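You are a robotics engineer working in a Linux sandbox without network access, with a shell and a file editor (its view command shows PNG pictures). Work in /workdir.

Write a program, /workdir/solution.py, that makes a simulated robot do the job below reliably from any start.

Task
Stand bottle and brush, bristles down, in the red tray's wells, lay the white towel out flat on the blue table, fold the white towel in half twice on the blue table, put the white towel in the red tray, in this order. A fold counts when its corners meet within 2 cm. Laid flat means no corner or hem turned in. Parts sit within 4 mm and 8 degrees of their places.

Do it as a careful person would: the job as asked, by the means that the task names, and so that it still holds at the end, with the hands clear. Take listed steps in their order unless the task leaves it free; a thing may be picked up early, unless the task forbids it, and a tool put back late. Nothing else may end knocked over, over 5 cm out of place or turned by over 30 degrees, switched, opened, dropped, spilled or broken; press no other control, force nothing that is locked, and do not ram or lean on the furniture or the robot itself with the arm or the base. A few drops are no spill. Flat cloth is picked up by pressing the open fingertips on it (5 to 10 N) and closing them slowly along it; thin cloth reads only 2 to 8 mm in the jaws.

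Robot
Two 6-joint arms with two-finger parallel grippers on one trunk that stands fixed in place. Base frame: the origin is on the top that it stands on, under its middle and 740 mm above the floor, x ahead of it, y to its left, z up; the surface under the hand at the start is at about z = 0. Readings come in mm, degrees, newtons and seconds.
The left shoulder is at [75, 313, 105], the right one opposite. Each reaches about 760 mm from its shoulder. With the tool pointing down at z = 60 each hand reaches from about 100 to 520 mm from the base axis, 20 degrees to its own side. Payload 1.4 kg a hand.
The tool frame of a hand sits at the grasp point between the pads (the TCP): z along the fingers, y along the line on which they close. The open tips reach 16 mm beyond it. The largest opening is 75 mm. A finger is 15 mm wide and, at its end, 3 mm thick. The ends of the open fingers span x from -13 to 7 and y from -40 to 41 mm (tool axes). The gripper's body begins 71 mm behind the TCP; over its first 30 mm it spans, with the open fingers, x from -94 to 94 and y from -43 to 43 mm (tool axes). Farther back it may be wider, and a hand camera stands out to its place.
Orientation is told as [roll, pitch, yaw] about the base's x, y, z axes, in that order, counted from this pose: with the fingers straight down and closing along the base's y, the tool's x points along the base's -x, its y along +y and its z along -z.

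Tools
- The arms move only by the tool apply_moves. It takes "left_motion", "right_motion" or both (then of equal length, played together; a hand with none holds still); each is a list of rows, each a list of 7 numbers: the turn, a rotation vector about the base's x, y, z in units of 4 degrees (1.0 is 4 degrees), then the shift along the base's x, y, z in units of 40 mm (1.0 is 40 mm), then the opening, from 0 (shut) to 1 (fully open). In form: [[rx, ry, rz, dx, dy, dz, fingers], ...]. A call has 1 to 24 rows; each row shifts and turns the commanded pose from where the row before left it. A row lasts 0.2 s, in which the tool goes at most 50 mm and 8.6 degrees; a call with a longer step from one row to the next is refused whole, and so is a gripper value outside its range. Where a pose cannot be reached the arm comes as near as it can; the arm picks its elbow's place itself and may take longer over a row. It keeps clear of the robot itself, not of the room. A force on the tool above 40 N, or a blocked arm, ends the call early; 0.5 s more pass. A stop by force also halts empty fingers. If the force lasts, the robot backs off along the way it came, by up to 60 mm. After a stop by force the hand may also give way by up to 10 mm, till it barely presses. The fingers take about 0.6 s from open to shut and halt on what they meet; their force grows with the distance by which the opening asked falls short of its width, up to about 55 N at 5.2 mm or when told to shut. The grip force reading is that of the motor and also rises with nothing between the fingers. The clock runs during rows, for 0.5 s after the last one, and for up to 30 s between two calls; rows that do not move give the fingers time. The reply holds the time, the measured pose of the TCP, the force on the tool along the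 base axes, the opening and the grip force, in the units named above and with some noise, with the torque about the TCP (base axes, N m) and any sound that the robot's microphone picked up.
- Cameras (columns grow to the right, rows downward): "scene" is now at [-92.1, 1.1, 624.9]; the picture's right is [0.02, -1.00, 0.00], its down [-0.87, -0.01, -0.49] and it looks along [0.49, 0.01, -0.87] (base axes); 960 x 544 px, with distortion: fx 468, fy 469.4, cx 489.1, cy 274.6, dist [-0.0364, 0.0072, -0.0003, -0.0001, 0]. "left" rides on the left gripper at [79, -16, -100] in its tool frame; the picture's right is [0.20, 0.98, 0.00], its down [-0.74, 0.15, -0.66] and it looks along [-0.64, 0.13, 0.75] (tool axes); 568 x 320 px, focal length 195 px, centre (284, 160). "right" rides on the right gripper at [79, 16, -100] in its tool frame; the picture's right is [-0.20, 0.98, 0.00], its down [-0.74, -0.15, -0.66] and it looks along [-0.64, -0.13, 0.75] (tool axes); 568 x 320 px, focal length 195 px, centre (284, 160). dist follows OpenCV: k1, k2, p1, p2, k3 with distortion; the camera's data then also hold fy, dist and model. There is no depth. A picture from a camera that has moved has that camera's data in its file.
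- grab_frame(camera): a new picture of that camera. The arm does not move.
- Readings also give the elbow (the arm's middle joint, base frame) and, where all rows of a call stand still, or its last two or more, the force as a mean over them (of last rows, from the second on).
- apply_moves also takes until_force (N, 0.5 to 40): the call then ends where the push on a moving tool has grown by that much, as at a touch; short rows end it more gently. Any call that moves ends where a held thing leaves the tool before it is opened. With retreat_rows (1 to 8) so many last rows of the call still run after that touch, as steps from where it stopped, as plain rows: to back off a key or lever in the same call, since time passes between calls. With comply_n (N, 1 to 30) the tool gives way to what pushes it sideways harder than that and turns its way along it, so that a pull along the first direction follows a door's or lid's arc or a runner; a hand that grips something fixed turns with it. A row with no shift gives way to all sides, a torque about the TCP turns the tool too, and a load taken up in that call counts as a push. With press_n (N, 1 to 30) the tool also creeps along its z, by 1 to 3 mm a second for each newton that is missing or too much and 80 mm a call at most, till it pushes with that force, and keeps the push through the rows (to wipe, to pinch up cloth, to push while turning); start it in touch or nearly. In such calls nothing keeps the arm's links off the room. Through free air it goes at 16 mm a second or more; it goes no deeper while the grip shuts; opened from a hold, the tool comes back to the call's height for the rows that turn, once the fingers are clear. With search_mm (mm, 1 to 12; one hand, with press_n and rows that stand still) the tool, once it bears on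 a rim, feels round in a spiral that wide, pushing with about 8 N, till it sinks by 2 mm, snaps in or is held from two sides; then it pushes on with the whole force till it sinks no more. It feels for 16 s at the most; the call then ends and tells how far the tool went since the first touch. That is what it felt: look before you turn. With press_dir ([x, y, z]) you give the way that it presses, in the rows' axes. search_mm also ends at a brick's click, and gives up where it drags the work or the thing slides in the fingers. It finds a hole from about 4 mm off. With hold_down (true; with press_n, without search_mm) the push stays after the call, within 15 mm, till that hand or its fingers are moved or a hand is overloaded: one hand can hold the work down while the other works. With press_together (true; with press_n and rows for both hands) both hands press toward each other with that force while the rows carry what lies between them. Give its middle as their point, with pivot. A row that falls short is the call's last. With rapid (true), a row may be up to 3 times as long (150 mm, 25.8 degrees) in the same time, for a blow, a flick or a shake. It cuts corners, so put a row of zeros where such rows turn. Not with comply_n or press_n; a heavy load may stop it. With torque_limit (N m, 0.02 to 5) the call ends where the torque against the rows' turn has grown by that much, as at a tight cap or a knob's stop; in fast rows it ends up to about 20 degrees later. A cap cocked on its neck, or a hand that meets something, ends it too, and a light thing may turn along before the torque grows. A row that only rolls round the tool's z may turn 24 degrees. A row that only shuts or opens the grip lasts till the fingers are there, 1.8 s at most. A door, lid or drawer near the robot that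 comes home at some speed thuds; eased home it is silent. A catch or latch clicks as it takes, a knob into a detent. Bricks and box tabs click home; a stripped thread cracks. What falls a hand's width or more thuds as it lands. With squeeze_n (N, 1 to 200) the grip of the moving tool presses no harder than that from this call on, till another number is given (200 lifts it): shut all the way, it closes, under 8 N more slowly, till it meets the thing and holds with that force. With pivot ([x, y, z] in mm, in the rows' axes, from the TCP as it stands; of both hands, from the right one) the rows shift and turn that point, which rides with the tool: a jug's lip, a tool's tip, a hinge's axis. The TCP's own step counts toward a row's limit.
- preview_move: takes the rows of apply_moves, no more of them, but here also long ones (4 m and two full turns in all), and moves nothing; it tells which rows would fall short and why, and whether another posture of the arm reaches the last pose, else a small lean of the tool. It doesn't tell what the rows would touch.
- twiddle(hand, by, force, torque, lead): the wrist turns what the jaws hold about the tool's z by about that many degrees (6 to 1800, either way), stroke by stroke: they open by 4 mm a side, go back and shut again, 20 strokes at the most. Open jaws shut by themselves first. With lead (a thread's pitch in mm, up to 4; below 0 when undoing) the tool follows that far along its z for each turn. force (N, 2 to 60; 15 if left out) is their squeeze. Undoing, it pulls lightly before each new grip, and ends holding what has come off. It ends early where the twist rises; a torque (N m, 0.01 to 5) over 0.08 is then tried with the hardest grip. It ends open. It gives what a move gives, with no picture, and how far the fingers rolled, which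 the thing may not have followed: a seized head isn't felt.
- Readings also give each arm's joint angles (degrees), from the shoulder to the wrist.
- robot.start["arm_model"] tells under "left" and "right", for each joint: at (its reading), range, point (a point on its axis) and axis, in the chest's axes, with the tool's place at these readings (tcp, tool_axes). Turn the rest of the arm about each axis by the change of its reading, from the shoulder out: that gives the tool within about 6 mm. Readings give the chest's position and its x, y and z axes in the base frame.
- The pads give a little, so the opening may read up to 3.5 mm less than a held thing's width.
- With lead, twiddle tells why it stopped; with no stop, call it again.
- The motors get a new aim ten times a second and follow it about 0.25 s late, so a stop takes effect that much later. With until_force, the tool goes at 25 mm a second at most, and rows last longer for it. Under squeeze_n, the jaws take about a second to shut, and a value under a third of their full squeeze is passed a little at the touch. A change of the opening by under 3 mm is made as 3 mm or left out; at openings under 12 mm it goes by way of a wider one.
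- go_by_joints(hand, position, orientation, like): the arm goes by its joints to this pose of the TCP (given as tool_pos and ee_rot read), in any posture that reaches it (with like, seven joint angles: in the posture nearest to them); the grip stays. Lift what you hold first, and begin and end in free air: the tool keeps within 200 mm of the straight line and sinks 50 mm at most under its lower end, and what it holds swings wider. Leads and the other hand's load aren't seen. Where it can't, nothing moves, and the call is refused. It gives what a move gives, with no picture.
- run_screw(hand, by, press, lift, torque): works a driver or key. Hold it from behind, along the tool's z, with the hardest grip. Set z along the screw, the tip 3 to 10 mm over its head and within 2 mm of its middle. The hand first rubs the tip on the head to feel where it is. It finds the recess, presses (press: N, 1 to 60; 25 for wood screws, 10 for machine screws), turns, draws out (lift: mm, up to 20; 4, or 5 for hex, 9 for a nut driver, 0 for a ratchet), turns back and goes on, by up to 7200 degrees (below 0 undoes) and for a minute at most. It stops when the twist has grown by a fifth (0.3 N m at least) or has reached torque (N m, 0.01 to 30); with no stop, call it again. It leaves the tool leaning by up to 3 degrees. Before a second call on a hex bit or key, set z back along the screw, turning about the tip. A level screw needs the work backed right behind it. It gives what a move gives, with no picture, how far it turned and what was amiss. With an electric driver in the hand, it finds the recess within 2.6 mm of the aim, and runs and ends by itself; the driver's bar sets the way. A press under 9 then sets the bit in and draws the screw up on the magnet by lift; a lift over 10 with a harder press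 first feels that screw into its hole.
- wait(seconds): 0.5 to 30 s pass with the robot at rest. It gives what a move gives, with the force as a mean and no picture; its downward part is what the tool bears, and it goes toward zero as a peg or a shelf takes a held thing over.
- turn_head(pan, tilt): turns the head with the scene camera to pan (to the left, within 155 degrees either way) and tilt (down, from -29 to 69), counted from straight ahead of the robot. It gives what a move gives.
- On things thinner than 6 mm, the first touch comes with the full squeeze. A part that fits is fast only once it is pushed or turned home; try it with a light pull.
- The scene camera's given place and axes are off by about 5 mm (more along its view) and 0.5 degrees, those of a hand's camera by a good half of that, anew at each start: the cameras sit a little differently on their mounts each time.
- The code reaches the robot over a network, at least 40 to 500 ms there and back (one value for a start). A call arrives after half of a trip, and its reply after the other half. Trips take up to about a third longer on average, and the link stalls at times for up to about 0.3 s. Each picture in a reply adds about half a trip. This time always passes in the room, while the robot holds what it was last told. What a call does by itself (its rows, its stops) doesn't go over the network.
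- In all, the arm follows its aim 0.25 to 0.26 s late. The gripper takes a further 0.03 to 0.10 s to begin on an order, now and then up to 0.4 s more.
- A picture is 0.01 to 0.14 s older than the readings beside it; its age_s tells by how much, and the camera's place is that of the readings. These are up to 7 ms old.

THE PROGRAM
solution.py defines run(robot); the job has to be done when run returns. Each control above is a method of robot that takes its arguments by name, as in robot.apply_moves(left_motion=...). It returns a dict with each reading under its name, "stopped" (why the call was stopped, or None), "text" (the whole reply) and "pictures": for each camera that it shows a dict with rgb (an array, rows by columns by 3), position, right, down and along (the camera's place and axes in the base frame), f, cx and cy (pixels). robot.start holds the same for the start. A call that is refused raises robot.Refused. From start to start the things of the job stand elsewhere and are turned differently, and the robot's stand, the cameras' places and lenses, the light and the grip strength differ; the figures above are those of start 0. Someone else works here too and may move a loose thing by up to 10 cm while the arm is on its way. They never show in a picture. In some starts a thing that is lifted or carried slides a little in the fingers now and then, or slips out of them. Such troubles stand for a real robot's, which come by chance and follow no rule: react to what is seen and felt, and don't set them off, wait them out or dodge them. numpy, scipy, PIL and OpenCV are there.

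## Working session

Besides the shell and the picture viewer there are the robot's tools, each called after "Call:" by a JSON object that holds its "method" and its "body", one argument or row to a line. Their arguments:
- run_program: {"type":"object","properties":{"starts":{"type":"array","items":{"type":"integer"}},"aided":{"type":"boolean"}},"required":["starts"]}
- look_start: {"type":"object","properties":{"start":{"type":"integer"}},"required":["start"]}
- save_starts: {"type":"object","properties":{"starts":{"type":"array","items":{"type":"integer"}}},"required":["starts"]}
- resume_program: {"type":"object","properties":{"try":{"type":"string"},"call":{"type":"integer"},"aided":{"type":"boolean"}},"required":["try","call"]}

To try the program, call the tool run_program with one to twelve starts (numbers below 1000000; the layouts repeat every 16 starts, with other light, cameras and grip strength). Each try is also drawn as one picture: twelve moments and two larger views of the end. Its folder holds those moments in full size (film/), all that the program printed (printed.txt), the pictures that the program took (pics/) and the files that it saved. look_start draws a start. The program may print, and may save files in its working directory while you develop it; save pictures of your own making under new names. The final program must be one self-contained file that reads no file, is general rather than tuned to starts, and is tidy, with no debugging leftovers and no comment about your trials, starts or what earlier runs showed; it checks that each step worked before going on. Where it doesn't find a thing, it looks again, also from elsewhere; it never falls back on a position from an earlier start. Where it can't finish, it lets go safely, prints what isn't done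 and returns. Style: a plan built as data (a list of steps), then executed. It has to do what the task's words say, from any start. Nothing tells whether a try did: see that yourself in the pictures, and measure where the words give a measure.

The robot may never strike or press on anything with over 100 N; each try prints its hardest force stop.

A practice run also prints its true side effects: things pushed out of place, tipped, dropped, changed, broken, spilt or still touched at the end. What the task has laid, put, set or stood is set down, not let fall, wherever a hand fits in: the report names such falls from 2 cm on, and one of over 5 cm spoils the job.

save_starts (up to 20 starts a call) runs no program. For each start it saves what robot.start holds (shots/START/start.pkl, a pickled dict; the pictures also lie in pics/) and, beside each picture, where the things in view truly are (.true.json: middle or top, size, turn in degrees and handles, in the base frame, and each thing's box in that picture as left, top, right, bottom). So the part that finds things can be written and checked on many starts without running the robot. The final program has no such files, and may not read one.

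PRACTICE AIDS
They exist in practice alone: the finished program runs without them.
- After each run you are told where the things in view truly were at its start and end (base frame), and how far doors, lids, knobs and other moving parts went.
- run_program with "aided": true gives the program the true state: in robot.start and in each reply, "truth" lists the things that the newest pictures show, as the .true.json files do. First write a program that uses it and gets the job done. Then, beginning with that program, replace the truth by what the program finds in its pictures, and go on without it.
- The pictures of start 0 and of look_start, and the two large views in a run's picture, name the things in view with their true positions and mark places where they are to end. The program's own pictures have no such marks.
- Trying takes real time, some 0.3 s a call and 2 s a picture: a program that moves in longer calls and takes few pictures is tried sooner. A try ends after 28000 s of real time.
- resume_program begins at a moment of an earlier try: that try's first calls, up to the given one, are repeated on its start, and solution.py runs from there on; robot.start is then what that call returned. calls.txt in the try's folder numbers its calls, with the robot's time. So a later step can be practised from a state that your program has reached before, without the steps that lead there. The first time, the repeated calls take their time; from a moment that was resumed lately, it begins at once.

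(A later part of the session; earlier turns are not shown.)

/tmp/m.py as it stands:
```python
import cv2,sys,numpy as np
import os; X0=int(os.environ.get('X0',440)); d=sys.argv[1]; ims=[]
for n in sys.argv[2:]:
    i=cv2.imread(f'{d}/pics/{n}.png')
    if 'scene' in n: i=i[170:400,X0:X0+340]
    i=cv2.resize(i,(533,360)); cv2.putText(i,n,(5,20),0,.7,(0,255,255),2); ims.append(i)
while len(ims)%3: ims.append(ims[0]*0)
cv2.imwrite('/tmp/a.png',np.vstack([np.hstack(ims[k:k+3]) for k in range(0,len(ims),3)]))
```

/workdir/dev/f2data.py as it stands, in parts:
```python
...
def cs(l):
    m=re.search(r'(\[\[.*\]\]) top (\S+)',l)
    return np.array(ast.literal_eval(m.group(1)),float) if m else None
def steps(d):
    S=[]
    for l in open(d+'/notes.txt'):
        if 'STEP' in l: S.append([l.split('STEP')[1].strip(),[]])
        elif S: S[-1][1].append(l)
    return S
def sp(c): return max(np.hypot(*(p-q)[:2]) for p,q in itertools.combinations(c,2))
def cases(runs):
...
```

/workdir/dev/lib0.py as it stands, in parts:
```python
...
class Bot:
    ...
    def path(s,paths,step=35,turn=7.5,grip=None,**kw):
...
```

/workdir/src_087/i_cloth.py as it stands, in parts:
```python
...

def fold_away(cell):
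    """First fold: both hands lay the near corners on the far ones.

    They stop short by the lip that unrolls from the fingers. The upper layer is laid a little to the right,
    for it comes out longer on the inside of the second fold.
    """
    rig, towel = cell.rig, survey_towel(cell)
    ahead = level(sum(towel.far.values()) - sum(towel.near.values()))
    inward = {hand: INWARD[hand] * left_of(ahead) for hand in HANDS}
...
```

View /tmp/a.png

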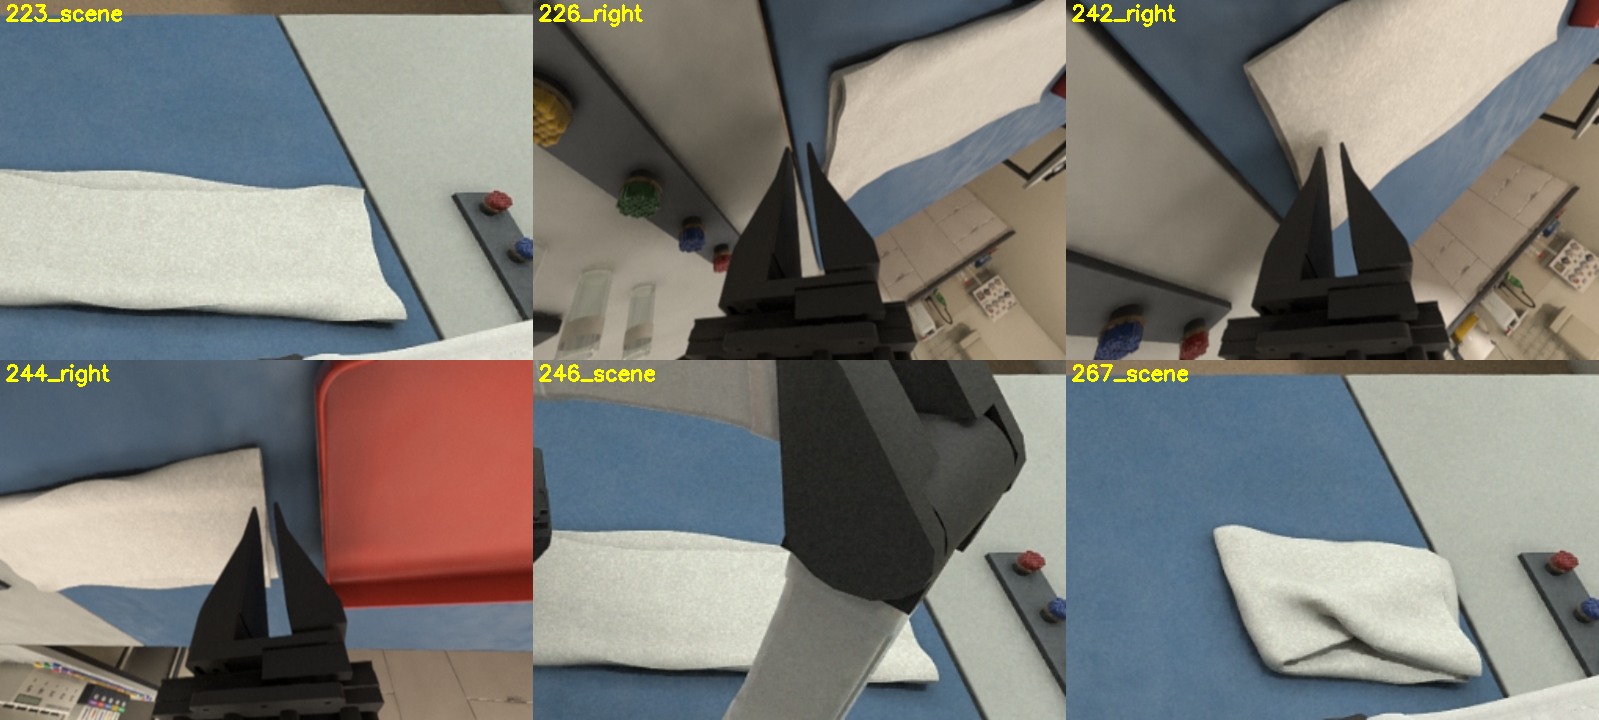

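View /tmp/b.png

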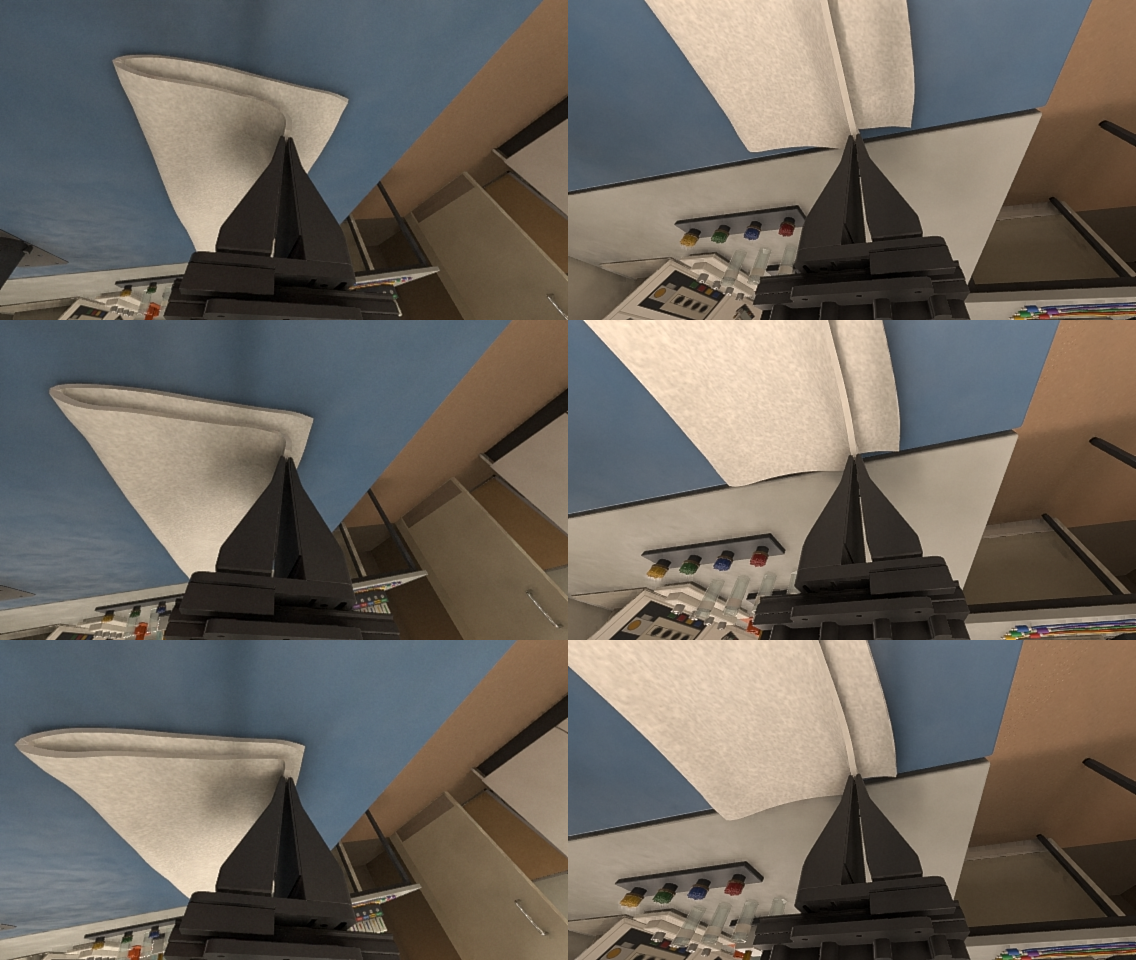

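```bash
cd /workdir; cat > /tmp/t.py <<'E'
import glob,cv2,numpy as np,os
off={240:0,241:-1,242:3,243:-2,244:-15,245:2,246:-2,247:3,248:-1,249:3,250:3,251:-9}
ims=[]
for s in off:
    d=f'/workdir/runs/087_start{s}'
    P=sorted(os.path.basename(p)[:-4] for p in glob.glob(d+'/pics/*.png'))
    k=[i for i in range(len(P)-2) if P[i].endswith('left') and P[i+1].endswith('right') and P[i+2].endswith('left') and int(P[i+2][:3])-int(P[i][:3])==2][-1]
    i=cv2.imread(f'{d}/pics/{P[k+1]}.png')[20:220,170:440].copy(); i=cv2.resize(i,None,fx=1.45,fy=1.45)
    cv2.putText(i,f'{s} {off[s]} n{int(P[k+3][:3])-int(P[k+2][:3])}',(5,20),0,.7,(0,0,255),2); ims.append(i)
cv2.imwrite('/tmp/a.png',np.vstack([np.hstack(ims[k:k+4]) for k in (0,4,8)]))
E
python3 /tmp/t.py; python3 - <<'E'
import sys; sys.path.insert(0,'/workdir/dev')
from f2data import *
for run,d,a,b,E,ls,o in cases(['071','072','073','074','075','076','077','078','079','080','081','082','083','084']):
    g=lambda t:[re.findall(r' o(\S+) g(\S+)',l)[-1] for l in ls if f' {t} ' in l]
    r=(b-b[0])[:,:2]
    print(run,d.split('start')[1],g('pinched'),g('short'),g('over'),'before R',(a[1]-a[0])[:2],'L',(a[2]-a[3])[:2],'after',r[1],r[2],r[3],round(sp(r)),'turned' if o[0]==0 else '')
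E
```

```text
071 140 [('4.9', '32.5')] [('4.5', '31.2')] [('4.5', '32.6')] before R [-6. -3.] L [  0. -14.] after [-4. -4.] [-4. -6.] [-8. -1.] 8 
071 141 [('4.3', '35.6')] [('4.3', '34.8')] [('4.3', '35.5')] before R [-3. -3.] L [  9. -15.] after [-1. -3.] [-6. -9.] [-13.  -6.] 14 
071 142 [('3.8', '59.0')] [('3.8', '59.4')] [('3.8', '59.1')] before R [-1. -6.] L [  0. -11.] after [-1. -6.] [3. 2.] [-2.  7.] 13 
071 143 [('3.8', '52.2')] [('3.5', '49.3')] [('3.5', '49.7')] before R [-10.  -5.] L [ -1. -14.] after [-9. -6.] [-4.  3.] [-8.  4.] 11 
071 144 [('5.9', '7.2')] [('5.8', '5.8')] [('5.9', '6.8')] before R [-3. -4.] L [  0. -13.] after [-1. -5.] [ 0. -7.] [-1. -2.] 7 
071 145 [('4.1', '52.3')] [('4.1', '52.2')] [('4.1', '52.5')] before R [-5.  0.] L [-10. -10.] after [-4. -2.] [-15. -11.] [-5. -2.] 19 
071 146 [('4.3', '42.3')] [('4.3', '40.8')] [('4.3', '40.8')] before R [ 2. -4.] L [-1. -5.] after [ 5. -5.] [ -5. -11.] [-4. -2.] 12 
071 147 [('4.3', '57.5')] [('3.8', '57.3')] [('3.8', '56.8')] before R [-3. -1.] L [ -4. -11.] after [-1. -2.] [ -8. -16.] [-2. -7.] 18 
071 148 [('7.3', '8.6')] [('3.8', '49.8')] [('3.8', '50.0')] before R [-5. -1.] L [ -6. -10.] after [-4. -1.] [-13.  -6.] [-9.  1.] 14 
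071 149 [('8.0', '9.7')] [('3.8', '59.6')] [('3.8', '60.1')] before R [3. 0.] L [-8. -7.] after [ 5. -1.] [-9. -2.] [-6.  6.] 14 
071 150 [('4.2', '52.3')] [('4.2', '52.2')] [('4.2', '52.6')] before R [-4. -5.] L [  2. -16.] after [-2. -6.] [-2. -8.] [-4. -4.] 8 
071 151 [('5.6', '37.3')] [('3.7', '53.6')] [('3.7', '54.0')] before R [1. 0.] L [-2. -1.] after [1. 0.] [ -6. -11.] [-1.  7.] 19 Traceback (most recent call last):
  File "<stdin>", line 3, in <module>
  File "/workdir/dev/f2data.py", line 16, in cases
    S=steps(d); f2=[ls for n,ls in S if n=='fold_across']
  File "/workdir/dev/f2data.py", line 8, in steps
    for l in open(d+'/notes.txt'):
             ~~~~^^^^^^^^^^^^^^^^
FileNotFoundError: [Errno 2] No such file or directory: '/workdir/runs/072_start212/notes.txt'
```

View /tmp/a.png

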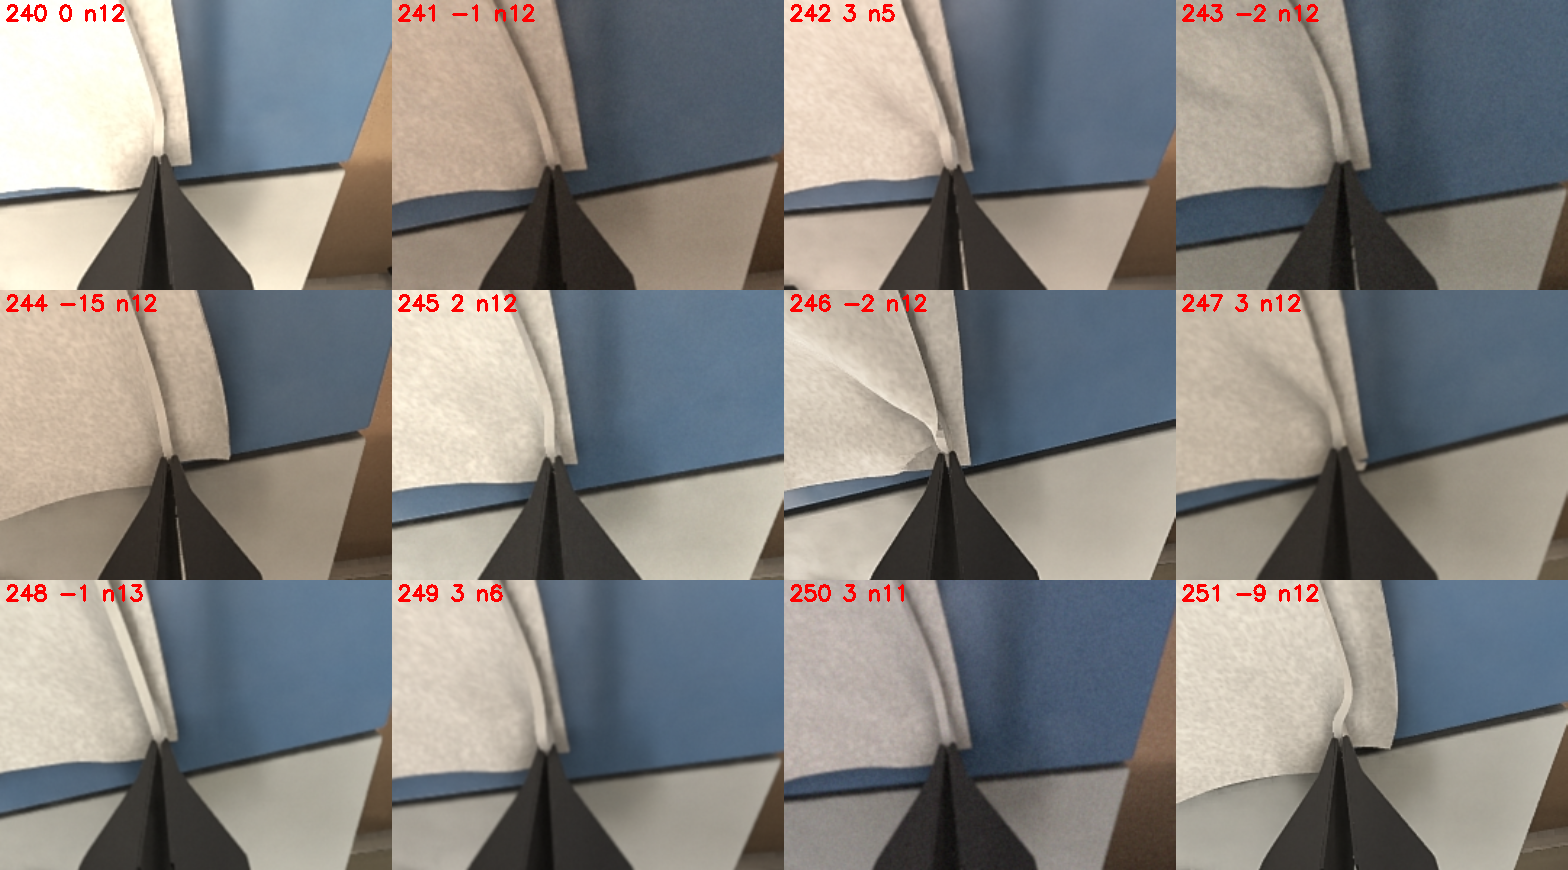

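```bash
cd /workdir; cat > dev/f1push.py <<'E'
import sys; sys.path.insert(0,'/workdir/dev')
from f2data import *
import os
for d in sorted(glob.glob('/workdir/runs/0[6-9]*_start*')):
    if not os.path.exists(d+'/notes.txt'): continue
    S=steps(d); f=[ls for n,ls in S if n=='fold_away']
    if not f or not any(' over ' in l for l in f[-1]): continue
    ls=f[-1]; L=[cs(l) for l in ls if ' look ' in l and cs(l) is not None]
    if len(L)<5: continue
    a,b=L[0],L[-1]
    far=np.argsort(a[:,0])[2:]; near=np.argsort(a[:,0])[:2]
    fr,fl=sorted(far,key=lambda k:a[k,1]); nr,nl=sorted(near,key=lambda k:a[k,1])
    R=[cs(l) for l in ls if ' look ' in l and ' right ' in l and cs(l) is not None]
    R=[r for r in R if r[nr,0]>a[nr,0]+60]
    if len(R)<3: continue
    print(d[14:].replace('_start',' '),'T' if fr==0 or fr==3 else '-','nearR',a[nr,:2],'farR',a[fr,:2],'->',[r[fr,:2].astype(int).tolist() for r in R],b[fr,:2],'farL',[int(r[fl,0]) for r in R],'res R',(b[nr]-b[fr])[:2],'L',(b[nl]-b[fl])[:2])
E
python3 dev/f1push.py | cut -c1-250; X0=440 python3 /tmp/m.py runs/087_start251 $(ls runs/087_start251/pics | grep png | tail -32 | head -18 | sed 's/.png//' | grep -v left | head -12)
```

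```text
071 140 - nearR [ 243. -434.] farR [ 539. -425.] -> [[459, -438], [460, -438], [467, -437]] [ 469. -434.] farL [463, 463, 465] res R [-6. -4.] L [  0. -14.]
071 141 - nearR [ 252. -441.] farR [ 548. -419.] -> [[472, -436], [473, -436], [477, -435]] [ 477. -434.] farL [458, 458, 457] res R [-2. -3.] L [ 10. -16.]
071 142 - nearR [ 228. -380.] farR [ 526. -383.] -> [[486, -390], [487, -391], [489, -392]] [ 489. -392.] farL [498, 498, 499] res R [-1. -6.] L [  1. -10.]
071 143 - nearR [ 226. -331.] farR [ 523. -337.] -> [[496, -339], [498, -339], [501, -337]] [ 500. -338.] farL [503, 502, 502] res R [-6. -4.] L [  0. -15.]
071 144 - nearR [ 235. -432.] farR [ 529. -419.] -> [[451, -432], [452, -432], [459, -433]] [ 459. -431.] farL [451, 451, 451] res R [-2. -4.] L [  4. -15.]
071 145 - nearR [ 205. -439.] farR [ 504. -444.] -> [[463, -457], [469, -458], [472, -458]] [ 472. -458.] farL [475, 475, 476] res R [-4. -1.] L [-10. -10.]
071 146 - nearR [ 198. -432.] farR [ 496. -431.] -> [[464, -433], [465, -432], [470, -431]] [ 469. -431.] farL [457, 457, 456] res R [ 2. -3.] L [-1. -6.]
071 147 - nearR [ 265. -424.] farR [ 558. -408.] -> [[475, -421], [477, -421], [485, -418]] [ 485. -418.] farL [466, 466, 469] res R [-3. -2.] L [ -2. -12.]
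071 148 - nearR [ 210. -436.] farR [ 508. -439.] -> [[466, -440], [466, -440], [470, -440]] [ 468. -440.] farL [479, 479, 479] res R [-4.  0.] L [ -6. -11.]
071 149 - nearR [ 235. -496.] farR [ 528. -467.] -> [[487, -476], [488, -476], [490, -474]] [ 490. -475.] farL [453, 453, 451] res R [3. 1.] L [-6. -9.]
071 150 - nearR [ 229. -434.] farR [ 522. -414.] -> [[460, -431], [462, -431], [465, -430]] [ 466. -430.] farL [456, 456, 458] res R [-4. -5.] L [  3. -15.]
071 151 - nearR [ 234. -546.] farR [ 532. -549.] -> [[466, -556], [467, -555], [463, -555]] [ 466. -555.] farL [484, 484, 485] res R [1. 0.] L [-2. -1.]
073 153 - nearR [ 229. -442.] farR [ 525. -434.] -> [[466, -444], [467, -444], [474, -444]] [ 474. -443.] farL [467, 467, 466] res R [ 1. -4.] L [  0. -11.]
073 154 - nearR [ 222. -441.] farR [ 519. -446.] -> [[465, -448], [465, -448], [467, -447]] [ 469. -447.] farL [475, 475, 476] res R [-2. -1.] L [  0. -10.]
073 155 - nearR [ 195. -482.] farR [ 495. -476.] -> [[467, -483], [467, -483], [472, -484]] [ 472. -482.] farL [479, 480, 481] res R [ 3. -4.] L [  4. -10.]
073 156 - nearR [ 242. -442.] farR [ 538. -441.] -> [[454, -449], [455, -449], [458, -448]] [ 457. -449.] farL [470, 470, 471] res R [3. 2.] L [  2. -13.]
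073 157 - nearR [ 235. -440.] farR [ 532. -425.] -> [[461, -437], [461, -437], [465, -437]] [ 470. -434.] farL [458, 458, 456] res R [ 0. -7.] L [  8. -11.]
073 159 - nearR [ 214. -332.] farR [ 511. -336.] -> [[487, -338], [490, -337], [496, -336]] [ 499. -335.] farL [488, 488, 488] res R [-2. -7.] L [ 4. -8.]
073 160 - nearR [ 242. -437.] farR [ 539. -434.] -> [[465, -443], [466, -443], [468, -442]] [ 470. -441.] farL [473, 473, 475] res R [-2. -5.] L [ 4. -9.]
073 161 - nearR [ 247. -417.] farR [ 542. -427.] -> [[467, -436], [468, -436], [470, -433]] [ 469. -434.] farL [497, 497, 497] res R [-5. -6.] L [-9. -9.]
073 162 - nearR [ 233. -442.] farR [ 525. -430.] -> [[477, -441], [478, -441], [479, -441]] [ 476. -441.] farL [468, 468, 468] res R [3. 2.] L [-5. -8.]
073 163 - nearR [ 248. -430.] farR [ 542. -424.] -> [[463, -435], [465, -435], [472, -435]] [ 472. -433.] farL [472, 472, 474] res R [-1. -4.] L [ -9. -12.]
079 165 - nearR [ 178. -481.] farR [ 475. -492.] -> [[452, -498], [452, -498], [460, -498]] [ 460. -498.] farL [467, 466, 465] res R [ 5. -2.] L [ 5. -6.]
079 166 - nearR [ 241. -427.] farR [ 535. -408.] -> [[473, -419], [476, -419], [485, -417]] [ 496. -413.] farL [448, 448, 448] res R [ -6. -10.] L [  8. -18.]
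079 167 - nearR [ 235. -535.] farR [ 531. -538.] -> [[474, -545], [474, -545], [475, -545]] [ 475. -541.] farL [483, 483, 483] res R [ 6. -5.] L [ 4. -5.]
079 168 T nearR [ 222. -534.] farR [ 519. -541.] -> [[460, -556], [473, -559], [490, -557]] [ 505. -551.] farL [469, 468, 466] res R [-9. -4.] L [ 5. -5.]
079 169 - nearR [ 229. -458.] farR [ 525. -436.] -> [[481, -443], [482, -443], [481, -440]] [ 481. -443.] farL [453, 453, 453] res R [6. 0.] L [ 1. -4.]
079 170 - nearR [ 225. -428.] farR [ 520. -432.] -> [[469, -433], [470, -433], [472, -432]] [ 471. -433.] farL [473, 473, 473] res R [4. 1.] L [  2. -10.]
079 171 - nearR [ 198. -479.] farR [ 496. -477.] -> [[469, -486], [469, -486], [472, -484]] [ 475. -483.] farL [477, 477, 477] res R [ 2. -8.] L [11. -9.]
079 172 - nearR [ 231. -422.] farR [ 527. -424.] -> [[458, -434], [459, -434], [463, -434]] [ 465. -430.] farL [478, 479, 479] res R [ 1. -5.] L [  6. -16.]
079 173 - nearR [ 232. -425.] farR [ 528. -415.] -> [[452, -435], [453, -435], [462, -432]] [ 467. -432.] farL [457, 458, 465] res R [ -1. -10.] L [ 11. -18.]
079 174 - nearR [ 277. -398.] farR [ 573. -385.] -> [[484, -400], [484, -400], [491, -401]] [ 496. -400.] farL [479, 479, 480] res R [ -1. -10.] L [  5. -12.]
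079 175 - nearR [ 218. -333.] farR [ 516. -336.] -> [[501, -338], [505, -338], [508, -338]] [ 513. -336.] farL [501, 501, 499] res R [-1. -7.] L [  6. -16.]
080 177 - nearR [ 204. -431.] farR [ 502. -432.] -> [[468, -436], [471, -436], [481, -436]] [ 486. -436.] farL [474, 474, 473] res R [ 0. -5.] L [ -3. -11.]
080 179 - nearR [ 191. -434.] farR [ 486. -435.] -> [[459, -440], [468, -440], [482, -436]] [ 484. -438.] farL [460, 460, 461] res R [-5. -3.] L [ -1. -19.]
080 181 - nearR [ 195. -499.] farR [ 492. -494.] -> [[461, -505], [462, -505], [465, -505]] [ 464. -504.] farL [472, 472, 473] res R [ 5. -3.] L [-7. -9.]
080 182 - nearR [ 232. -440.] farR [ 530. -438.] -> [[461, -449], [461, -449], [462, -450]] [ 464. -449.] farL [476, 476, 476] res R [ 3. -2.] L [  3. -16.]
080 184 - nearR [ 224. -515.] farR [ 522. -526.] -> [[457, -537], [466, -539], [470, -539]] [ 472. -537.] farL [483, 483, 482] res R [ 1. -8.] L [  8. -17.]
080 185 - nearR [ 230. -439.] farR [ 525. -426.] -> [[463, -437], [464, -437], [468, -436]] [ 468. -436.] farL [456, 456, 457] res R [ 2. -4.] L [  2. -10.]
080 186 - nearR [ 272. -445.] farR [ 565. -422.] -> [[479, -431], [482, -431], [486, -429]] [ 489. -429.] farL [450, 450, 448] res R [ 4. -3.] L [ 2. -9.]
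080 187 T nearR [ 226. -498.] farR [ 524. -496.] -> [[461, -509], [468, -510], [482, -509]] [ 495. -507.] farL [469, 469, 469] res R [-5. -4.] L [  7. -15.]
080 189 - nearR [ 242. -419.] farR [ 540. -412.] -> [[460, -429], [460, -429], [466, -430]] [ 469. -428.] farL [477, 477, 475] res R [ 0. -6.] L [  7. -15.]
080 190 - nearR [ 196. -387.] farR [ 493. -389.] -> [[465, -391], [465, -391], [468, -392]] [ 468. -392.] farL [469, 469, 469] res R [3. 2.] L [ 0. -9.]
080 191 - nearR [ 225. -334.] farR [ 523. -333.] -> [[493, -339], [495, -339], [502, -336]] [ 507. -334.] farL [484, 484, 482] res R [ 1. -4.] L [  3. -11.]
083 164 T nearR [ 263. -456.] farR [ 553. -437.] -> [[480, -447], [496, -448], [517, -443]] [ 529. -440.] farL [455, 454, 453] res R [-3. -5.] L [  2. -10.]
083 176 - nearR [ 246. -442.] farR [ 541. -426.] -> [[471, -439], [471, -439], [477, -438]] [ 477. -437.] farL [462, 462, 462] res R [ 3. -6.] L [  5. -11.]
083 178 - nearR [ 234. -418.] farR [ 527. -412.] -> [[460, -423], [461, -423], [461, -420]] [ 462. -422.] farL [467, 467, 466] res R [-1. -4.] L [ -2. -12.]
083 179 - nearR [ 262. -437.] farR [ 551. -427.] -> [[469, -437], [476, -438], [485, -437]] [ 486. -437.] farL [465, 464, 463] res R [ 2. -7.] L [ -6. -10.]
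083 180 - nearR [ 205. -432.] farR [ 500. -439.] -> [[458, -441], [459, -441], [462, -442]] [ 463. -440.] farL [472, 472, 474] res R [ 0. -6.] L [ -1. -12.]
083 183 - nearR [ 231. -530.] farR [ 530. -528.] -> [[450, -539], [451, -539], [454, -539]] [ 453. -538.] farL [465, 465, 464] res R [ 4. -6.] L [  4. -10.]
083 188 - nearR [ 229. -446.] farR [ 527. -443.] -> [[472, -451], [474, -452], [476, -453]] [ 474. -452.] farL [484, 484, 488] res R [ 0. -1.] L [  7. -17.]
083 191 - nearR [ 224. -336.] farR [ 522. -330.] -> [[494, -333], [496, -332], [498, -333]] [ 498. -332.] farL [485, 485, 486] res R [ 4. -4.] L [ 2. -8.]
083 193 - nearR [ 233. -404.] farR [ 531. -415.] -> [[455, -423], [456, -423], [458, -423]] [ 458. -424.] farL [498, 498, 497] res R [ 3. -4.] L [  1. -17.]
083 197 - nearR [ 203. -492.] farR [ 502. -485.] -> [[465, -494], [465, -494], [473, -494]] [ 474. -494.] farL [470, 470, 471] res R [ 1. -4.] L [ -5. -11.]
083 198 - nearR [ 229. -434.] farR [ 525. -427.] -> [[459, -442], [461, -442], [472, -444]] [ 477. -443.] farL [472, 472, 474] res R [-3. -9.] L [  5. -19.]
```

View /tmp/a.png

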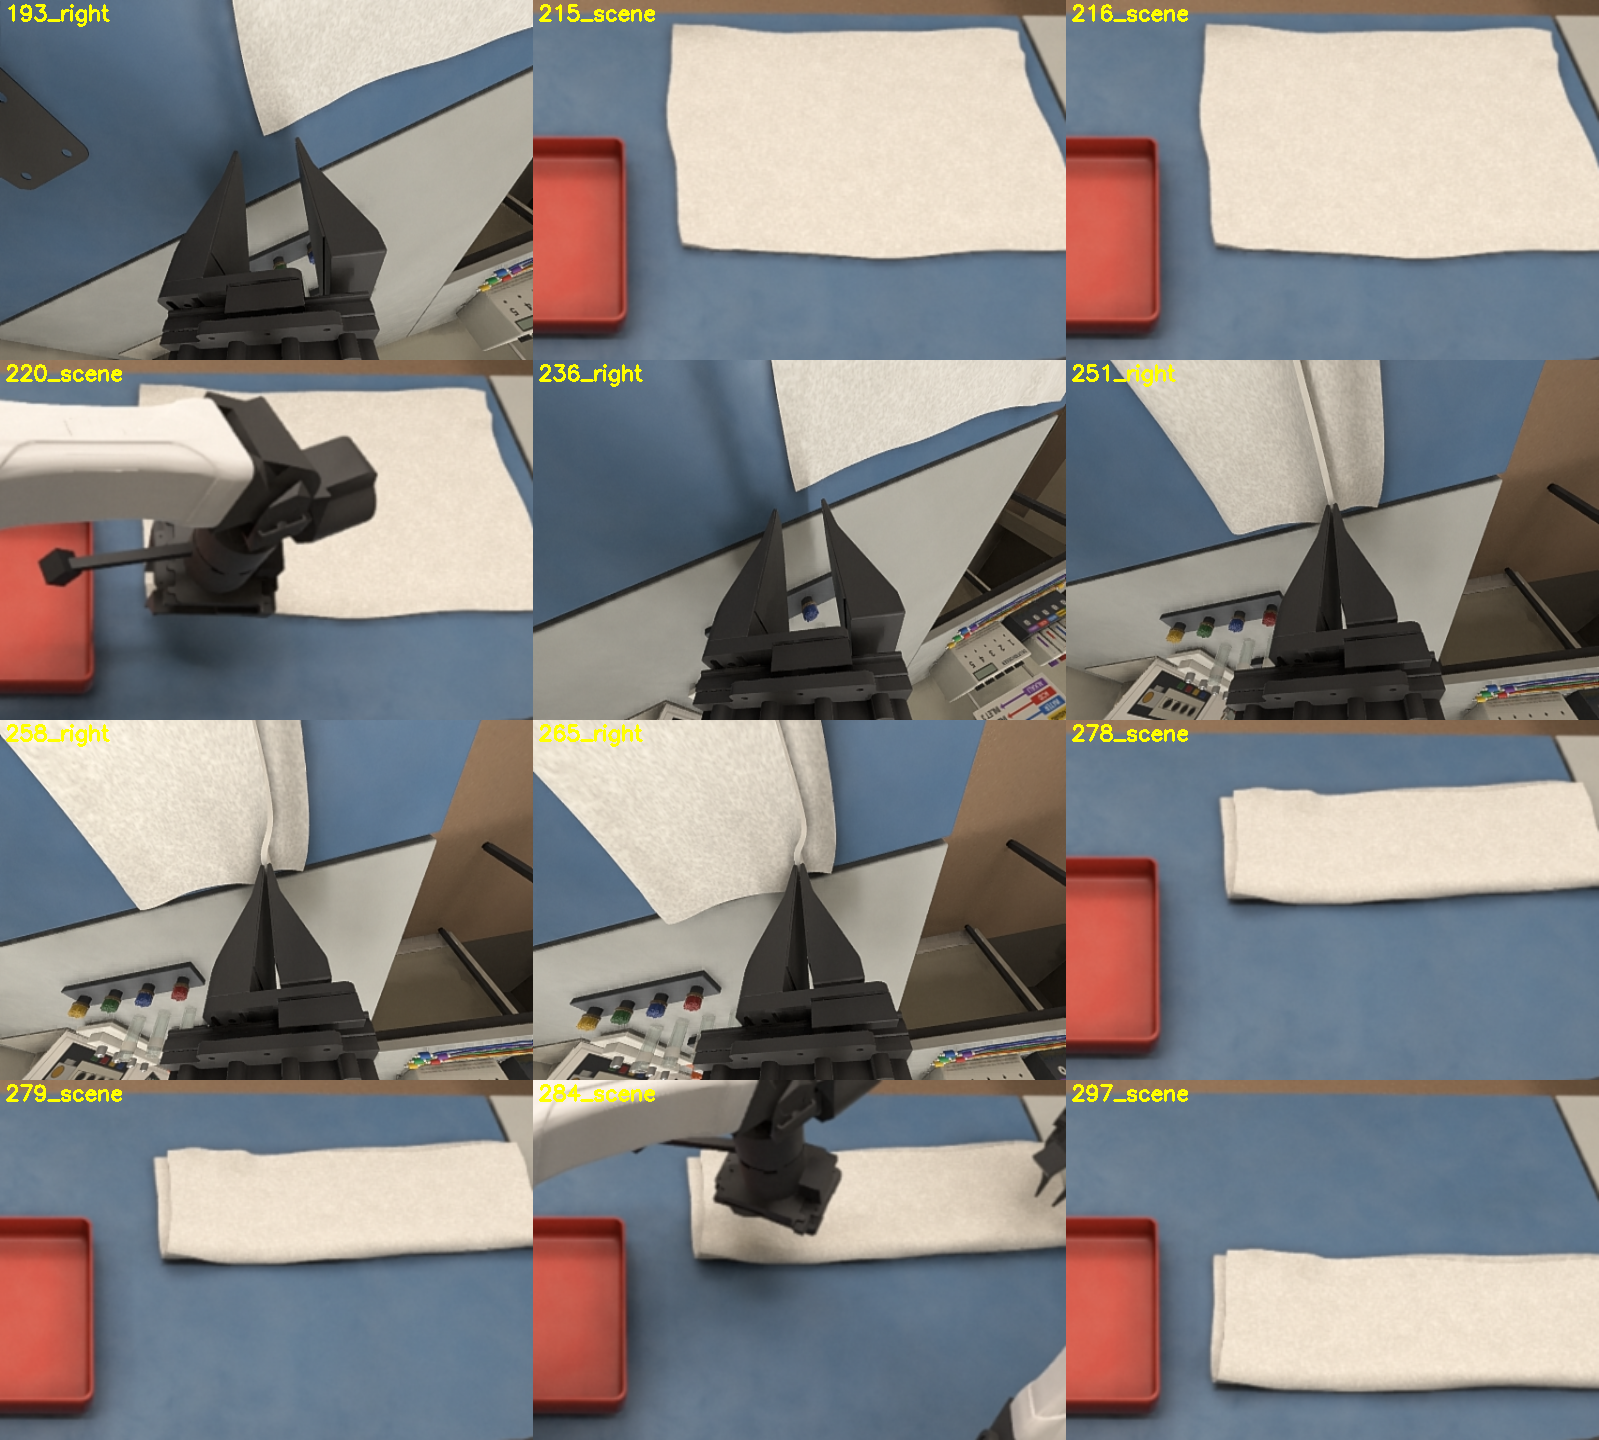

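```bash
cd /workdir; python3 - <<'E'
import sys; sys.path.insert(0,'/workdir/dev')
from f2data import *
import os
for d in sorted(glob.glob('/workdir/runs/0[78]*_start*')):
    if not os.path.exists(d+'/notes.txt') or d[14:17]<'079': continue
    S=steps(d); f=[ls for n,ls in S if n=='fold_away']
    if not f or not any(' over ' in l for l in f[-1]): continue
    ls=f[-1]
    c=[re.findall(r'\[([^\]]*)\]',l)[1].split()[:2] for l in ls if ' corner right' in l]
    R=[cs(l) for l in ls if ' look ' in l and ' right ' in l and cs(l) is not None][-3:]
    L=[cs(l) for l in ls if ' look ' in l and cs(l) is not None]; a,b=L[0],L[-1]
    far=np.argsort(a[:,0])[2:]; near=np.argsort(a[:,0])[:2]
    fr,fl=sorted(far,key=lambda k:a[k,1]); nr,nl=sorted(near,key=lambda k:a[k,1])
    print(d[14:],[x[0] for x in c],np.diff([r[fr,0] for r in R]+[b[fr,0]]),(b[nr]-b[fr])[:2],(b[nl]-b[fl])[:2])
for run,d,a,b,E,ls,o in cases(['073','074','075','076','077','078','079','080','081','082','083','084']):
    g=lambda t:[re.findall(r' o(\S+) g(\S+)',l)[-1] for l in ls if f' {t} ' in l and ' g' in l]
    r=(b-b[0])[:,:2]
    print(run,d.split('start')[1],*g('pinched'),*g('over'),'L',(a[2]-a[3])[:2],'after',r[1],r[2],r[3],round(sp(r)),'gain',(r[2]-r[3])[1]+(a[2]-a[3])[1],'turned' if o[0]==0 else '')
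E
```

```text
079_start165 ['-11.', '0.5', '7.'] [0. 8. 0.] [ 5. -2.] [ 5. -6.]
079_start166 ['2.', '4.5', '9.5'] [ 3.  9. 11.] [ -6. -10.] [  8. -18.]
079_start167 ['-9.', '2.5', '1.'] [0. 1. 0.] [ 6. -5.] [ 4. -5.]
079_start168 ['-10.', '12.5', '16.'] [13. 17. 15.] [-9. -4.] [ 5. -5.]
079_start169 ['-2.', '-1.', '-1.'] [ 1. -1.  0.] [6. 0.] [ 1. -4.]
079_start170 ['8.', '2.', '1.5'] [ 1.  2. -1.] [4. 1.] [  2. -10.]
079_start171 ['-12.5', '1.', '4.'] [0. 3. 3.] [ 2. -8.] [11. -9.]
079_start172 ['-7.', '2.', '5.'] [1. 4. 2.] [ 1. -5.] [  6. -16.]
079_start173 ['-12.', '-0.5', '10.5'] [1. 9. 5.] [ -1. -10.] [ 11. -18.]
079_start174 ['-9.', '2.', '7.'] [0. 7. 5.] [ -1. -10.] [  5. -12.]
079_start175 ['-4.', '3.', '3.5'] [4. 3. 5.] [-1. -7.] [  6. -16.]
080_start177 ['-7.', '3.5', '9.5'] [ 3. 10.  5.] [ 0. -5.] [ -3. -11.]
080_start179 ['4.', '10.5', '13.'] [ 9. 14.  2.] [-5. -3.] [ -1. -19.]
080_start181 ['-10.', '-0.5', '4.'] [ 1.  3. -1.] [ 5. -3.] [-7. -9.]
080_start182 ['-12.5', '1.5', '2.'] [0. 1. 2.] [ 3. -2.] [  3. -16.]
080_start184 ['-9.5', '9.', '4.'] [9. 4. 2.] [ 1. -8.] [  8. -17.]
080_start185 ['-2.', '-1.', '2.5'] [1. 4. 0.] [ 2. -4.] [  2. -10.]
080_start186 ['6.5', '3.5', '5.'] [3. 4. 3.] [ 4. -3.] [ 2. -9.]
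080_start187 ['-11.5', '8.', '13.5'] [ 7. 14. 13.] [-5. -4.] [  7. -15.]
080_start189 ['-7.', '0.5', '5.5'] [0. 6. 3.] [ 0. -6.] [  7. -15.]
080_start190 ['-13.5', '3.', '2.5'] [0. 3. 0.] [3. 2.] [ 0. -9.]
080_start191 ['-4.5', '0.', '7.5'] [2. 7. 5.] [ 1. -4.] [  3. -11.]
083_start164 ['-2.5', '15.5', '20.5'] [16. 21. 12.] [-3. -5.] [  2. -10.]
083_start176 ['1.', '0.5', '6.'] [0. 6. 0.] [ 3. -6.] [  5. -11.]
083_start178 ['-3.', '-2.5', '0.5'] [1. 0. 1.] [-1. -4.] [ -2. -12.]
083_start179 ['10.5', '6.5', '8.'] [7. 9. 1.] [ 2. -7.] [ -6. -10.]
083_start180 ['-4.', '1.', '3.'] [1. 3. 1.] [ 0. -6.] [ -1. -12.]
083_start183 ['-16.5', '1.', '3.5'] [ 1.  3. -1.] [ 4. -6.] [  4. -10.]
083_start188 ['-8.', '1.5', '2.5'] [ 2.  2. -2.] [ 0. -1.] [  7. -17.]
083_start191 ['-1.', '-1.5', '2.'] [2. 2. 0.] [ 4. -4.] [ 2. -8.]
083_start193 ['-12.5', '-1.5', '2.5'] [1. 2. 0.] [ 3. -4.] [  1. -17.]
083_start197 ['-9.', '0.', '6.5'] [0. 8. 1.] [ 1. -4.] [ -5. -11.]
083_start198 ['-11.5', '3.', '11.'] [ 2. 11.  5.] [-3. -9.] [  5. -19.]
073 153 ('7.7', '12.1') ('4.0', '56.1') L [ -1. -11.] after [ 2. -5.] [-3. -4.] [-4.  4.] 11 gain -19.0 
073 154 ('4.1', '54.1') ('4.1', '53.9') L [ 0. -9.] after [ 0. -3.] [  8. -17.] [19. -6.] 20 gain -20.0 
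073 155 ('4.2', '57.1') ('4.2', '57.7') L [  4. -10.] after [ 5. -5.] [ -4. -22.] [-13.  -3.] 22 gain -29.0 
073 156 ('4.5', '51.9') ('4.2', '51.5') L [  2. -13.] after [3. 1.] [ 0. -5.] [-3.  2.] 8 gain -20.0 
073 157 ('4.6', '41.5') ('4.2', '40.8') L [  7. -11.] after [ 2. -7.] [ -5. -10.] [-16.  -1.] 19 gain -20.0 
073 158 ('4.0', '58.9') ('4.0', '59.0') L [-10.  -7.] after [-4. -2.] [-18. -19.] [-4.  0.] 26 gain -26.0 
073 159 ('4.6', '36.4') ('4.2', '34.4') L [ 2. -8.] after [-1. -7.] [5. 7.] [-1. 12.] 19 gain -13.0 
073 160 ('4.3', '44.9') ('4.3', '44.4') L [ 3. -9.] after [-2. -4.] [ -1. -10.] [-6. -2.] 10 gain -17.0 
073 161 ('5.9', '8.7') ('5.8', '7.6') L [ -8. -10.] after [-8. -6.] [-17. -12.] [-8. -5.] 21 gain -17.0 
073 162 ('7.8', '8.7') ('3.9', '51.5') L [-7. -7.] after [2. 0.] [-12.  -3.] [-7.  4.] 14 gain -14.0 
073 163 ('4.0', '57.3') ('4.0', '57.1') L [ -9. -10.] after [-1. -4.] [-11. -11.] [ 1. -4.] 16 gain -17.0 
079 164 ('6.0', '6.1') ('5.9', '6.2') L [-79.  -7.] after [-73.   0.] [-78.  -8.] [-53.  23.] 78 gain -38.0 
079 165 ('4.0', '59.6') ('4.0', '60.1') L [ 5. -6.] after [ 6. -3.] [ 5. -6.] [-2.  6.] 14 gain -18.0 
079 166 ('4.3', '48.6') ('4.3', '48.8') L [  5. -17.] after [ -5. -11.] [-4. -7.] [-13.  -3.] 13 gain -21.0 
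079 167 ('6.1', '6.6') ('6.1', '6.4') L [ 3. -6.] after [ 7. -4.] [ 8. -7.] [5. 4.] 11 gain -17.0 
079 168 ('4.2', '55.4') ('4.2', '55.1') L [ 5. -5.] after [-9. -4.] [ -2. -15.] [ -6. -11.] 15 gain -9.0 turned
079 169 ('6.8', '5.5') ('4.0', '56.4') L [ 0. -4.] after [ 7. -1.] [-3. -7.] [-3.  7.] 14 gain -18.0 
079 170 ('4.0', '53.8') ('4.0', '53.7') L [  1. -10.] after [ 4. -1.] [ 13. -12.] [18. -1.] 18 gain -21.0 
079 171 ('4.0', '59.4') ('4.0', '59.7') L [10. -9.] after [ 1. -8.] [-2. -8.] [-12.   1.] 16 gain -18.0 
079 172 ('4.2', '52.5') ('4.2', '52.1') L [  3. -14.] after [-2. -4.] [ 2. -5.] [-7.  0.] 10 gain -19.0 
079 173 ('4.1', '53.2') ('3.8', '53.1') L [ 11. -17.] after [  0. -11.] [ 4. -8.] [-9. -3.] 14 gain -22.0 
079 174 ('6.7', '6.6') ('4.1', '59.5') L [  4. -12.] after [ 0. -9.] [  5. -11.] [ 0. -4.] 12 gain -19.0 
079 175 ('3.4', '43.6') ('3.1', '41.3') L [  6. -16.] after [ 1. -7.] [9. 4.] [2. 3.] 14 gain -15.0 
080 177 ('4.3', '57.4') ('3.9', '57.9') L [ -4. -10.] after [ 0. -6.] [-14.  -7.] [-15.   3.] 17 gain -20.0 
080 179 ('4.4', '20.2') ('4.1', '18.3') L [ -2. -18.] after [-7. -4.] [-82.  25.] [-20.  20.] 86 gain -13.0 
080 181 ('4.3', '55.3') ('4.0', '53.5') L [-7. -8.] after [ 6. -4.] [-4. -6.] [1. 9.] 16 gain -23.0 
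080 182 ('4.1', '54.1') ('4.1', '53.9') L [  3. -15.] after [ 1. -2.] [ 2. -3.] [-2.  4.] 8 gain -22.0 
080 184 ('4.2', '54.7') ('4.2', '54.8') L [  7. -15.] after [ 1. -8.] [ 2. -5.] [-7.  3.] 14 gain -23.0 
080 185 ('3.9', '54.9') ('3.9', '55.1') L [ 2. -9.] after [ 1. -5.] [ 1. -3.] [-4.  4.] 10 gain -16.0 
080 186 ('4.1', '48.8') ('4.1', '48.4') L [ 1. -9.] after [ 5. -5.] [  3. -12.] [ 5. -1.] 12 gain -20.0 
080 187 ('3.8', '60.1') ('3.8', '59.8') L [  3. -11.] after [-5. -4.] [-2. -8.] [-7. -1.] 9 gain -18.0 turned
080 189 ('4.2', '52.9') ('4.2', '53.0') L [  6. -15.] after [ 2. -7.] [ 0. -8.] [-8. -4.] 10 gain -19.0 
080 190 ('4.3', '58.6') ('4.1', '58.3') L [-2. -9.] after [2. 1.] [-8. -6.] [-7.  3.] 12 gain -18.0 
080 191 ('3.9', '38.3') ('4.3', '38.5') L [  2. -10.] after [ 2. -6.] [13.  1.] [8. 6.] 13 gain -15.0 
083 164 ('6.2', '6.0') ('6.2', '5.9') L [-1. -7.] after [-5. -4.] [-5. -7.] [-1.  3.] 11 gain -17.0 turned
083 176 ('4.2', '55.1') ('4.2', '54.9') L [  4. -11.] after [ 3. -6.] [  2. -13.] [-1. -4.] 13 gain -20.0 
083 178 ('4.1', '52.2') ('4.1', '52.5') L [ -2. -12.] after [ 0. -5.] [-3. -7.] [-4. -3.] 8 gain -16.0 
083 179 ('3.9', '56.9') ('3.9', '56.6') L [-8. -9.] after [ 2. -8.] [-12. -12.] [-5. -5.] 17 gain -16.0 
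083 180 ('4.0', '50.0') ('4.0', '50.0') L [ -2. -11.] after [ 0. -6.] [ -3. -10.] [-5. -4.] 10 gain -17.0 
083 183 ('4.6', '49.8') ('4.0', '48.4') L [  3. -10.] after [ 3. -6.] [ 3. -7.] [-1.  1.] 9 gain -18.0 
083 188 ('4.2', '47.7') ('4.2', '47.7') L [  7. -16.] after [ 0. -1.] [-2. -6.] [-14.  -3.] 14 gain -19.0 
083 191 ('3.9', '43.6') ('3.9', '44.5') L [ 1. -8.] after [ 4. -5.] [ 3. -7.] [-2. -1.] 8 gain -14.0 
083 193 ('4.2', '52.1') ('4.2', '52.1') L [  1. -15.] after [ 3. -5.] [ -4. -11.] [-5. -2.] 12 gain -24.0 
083 197 ('4.6', '38.0') ('4.2', '36.7') L [ -7. -11.] after [ 0. -4.] [-16. -13.] [-12.  -4.] 21 gain -20.0 
083 198 ('4.2', '52.7') ('4.2', '52.4') L [  5. -18.] after [ -2. -10.] [-4. -9.] [-10.  -7.] 12 gain -20.0 
```

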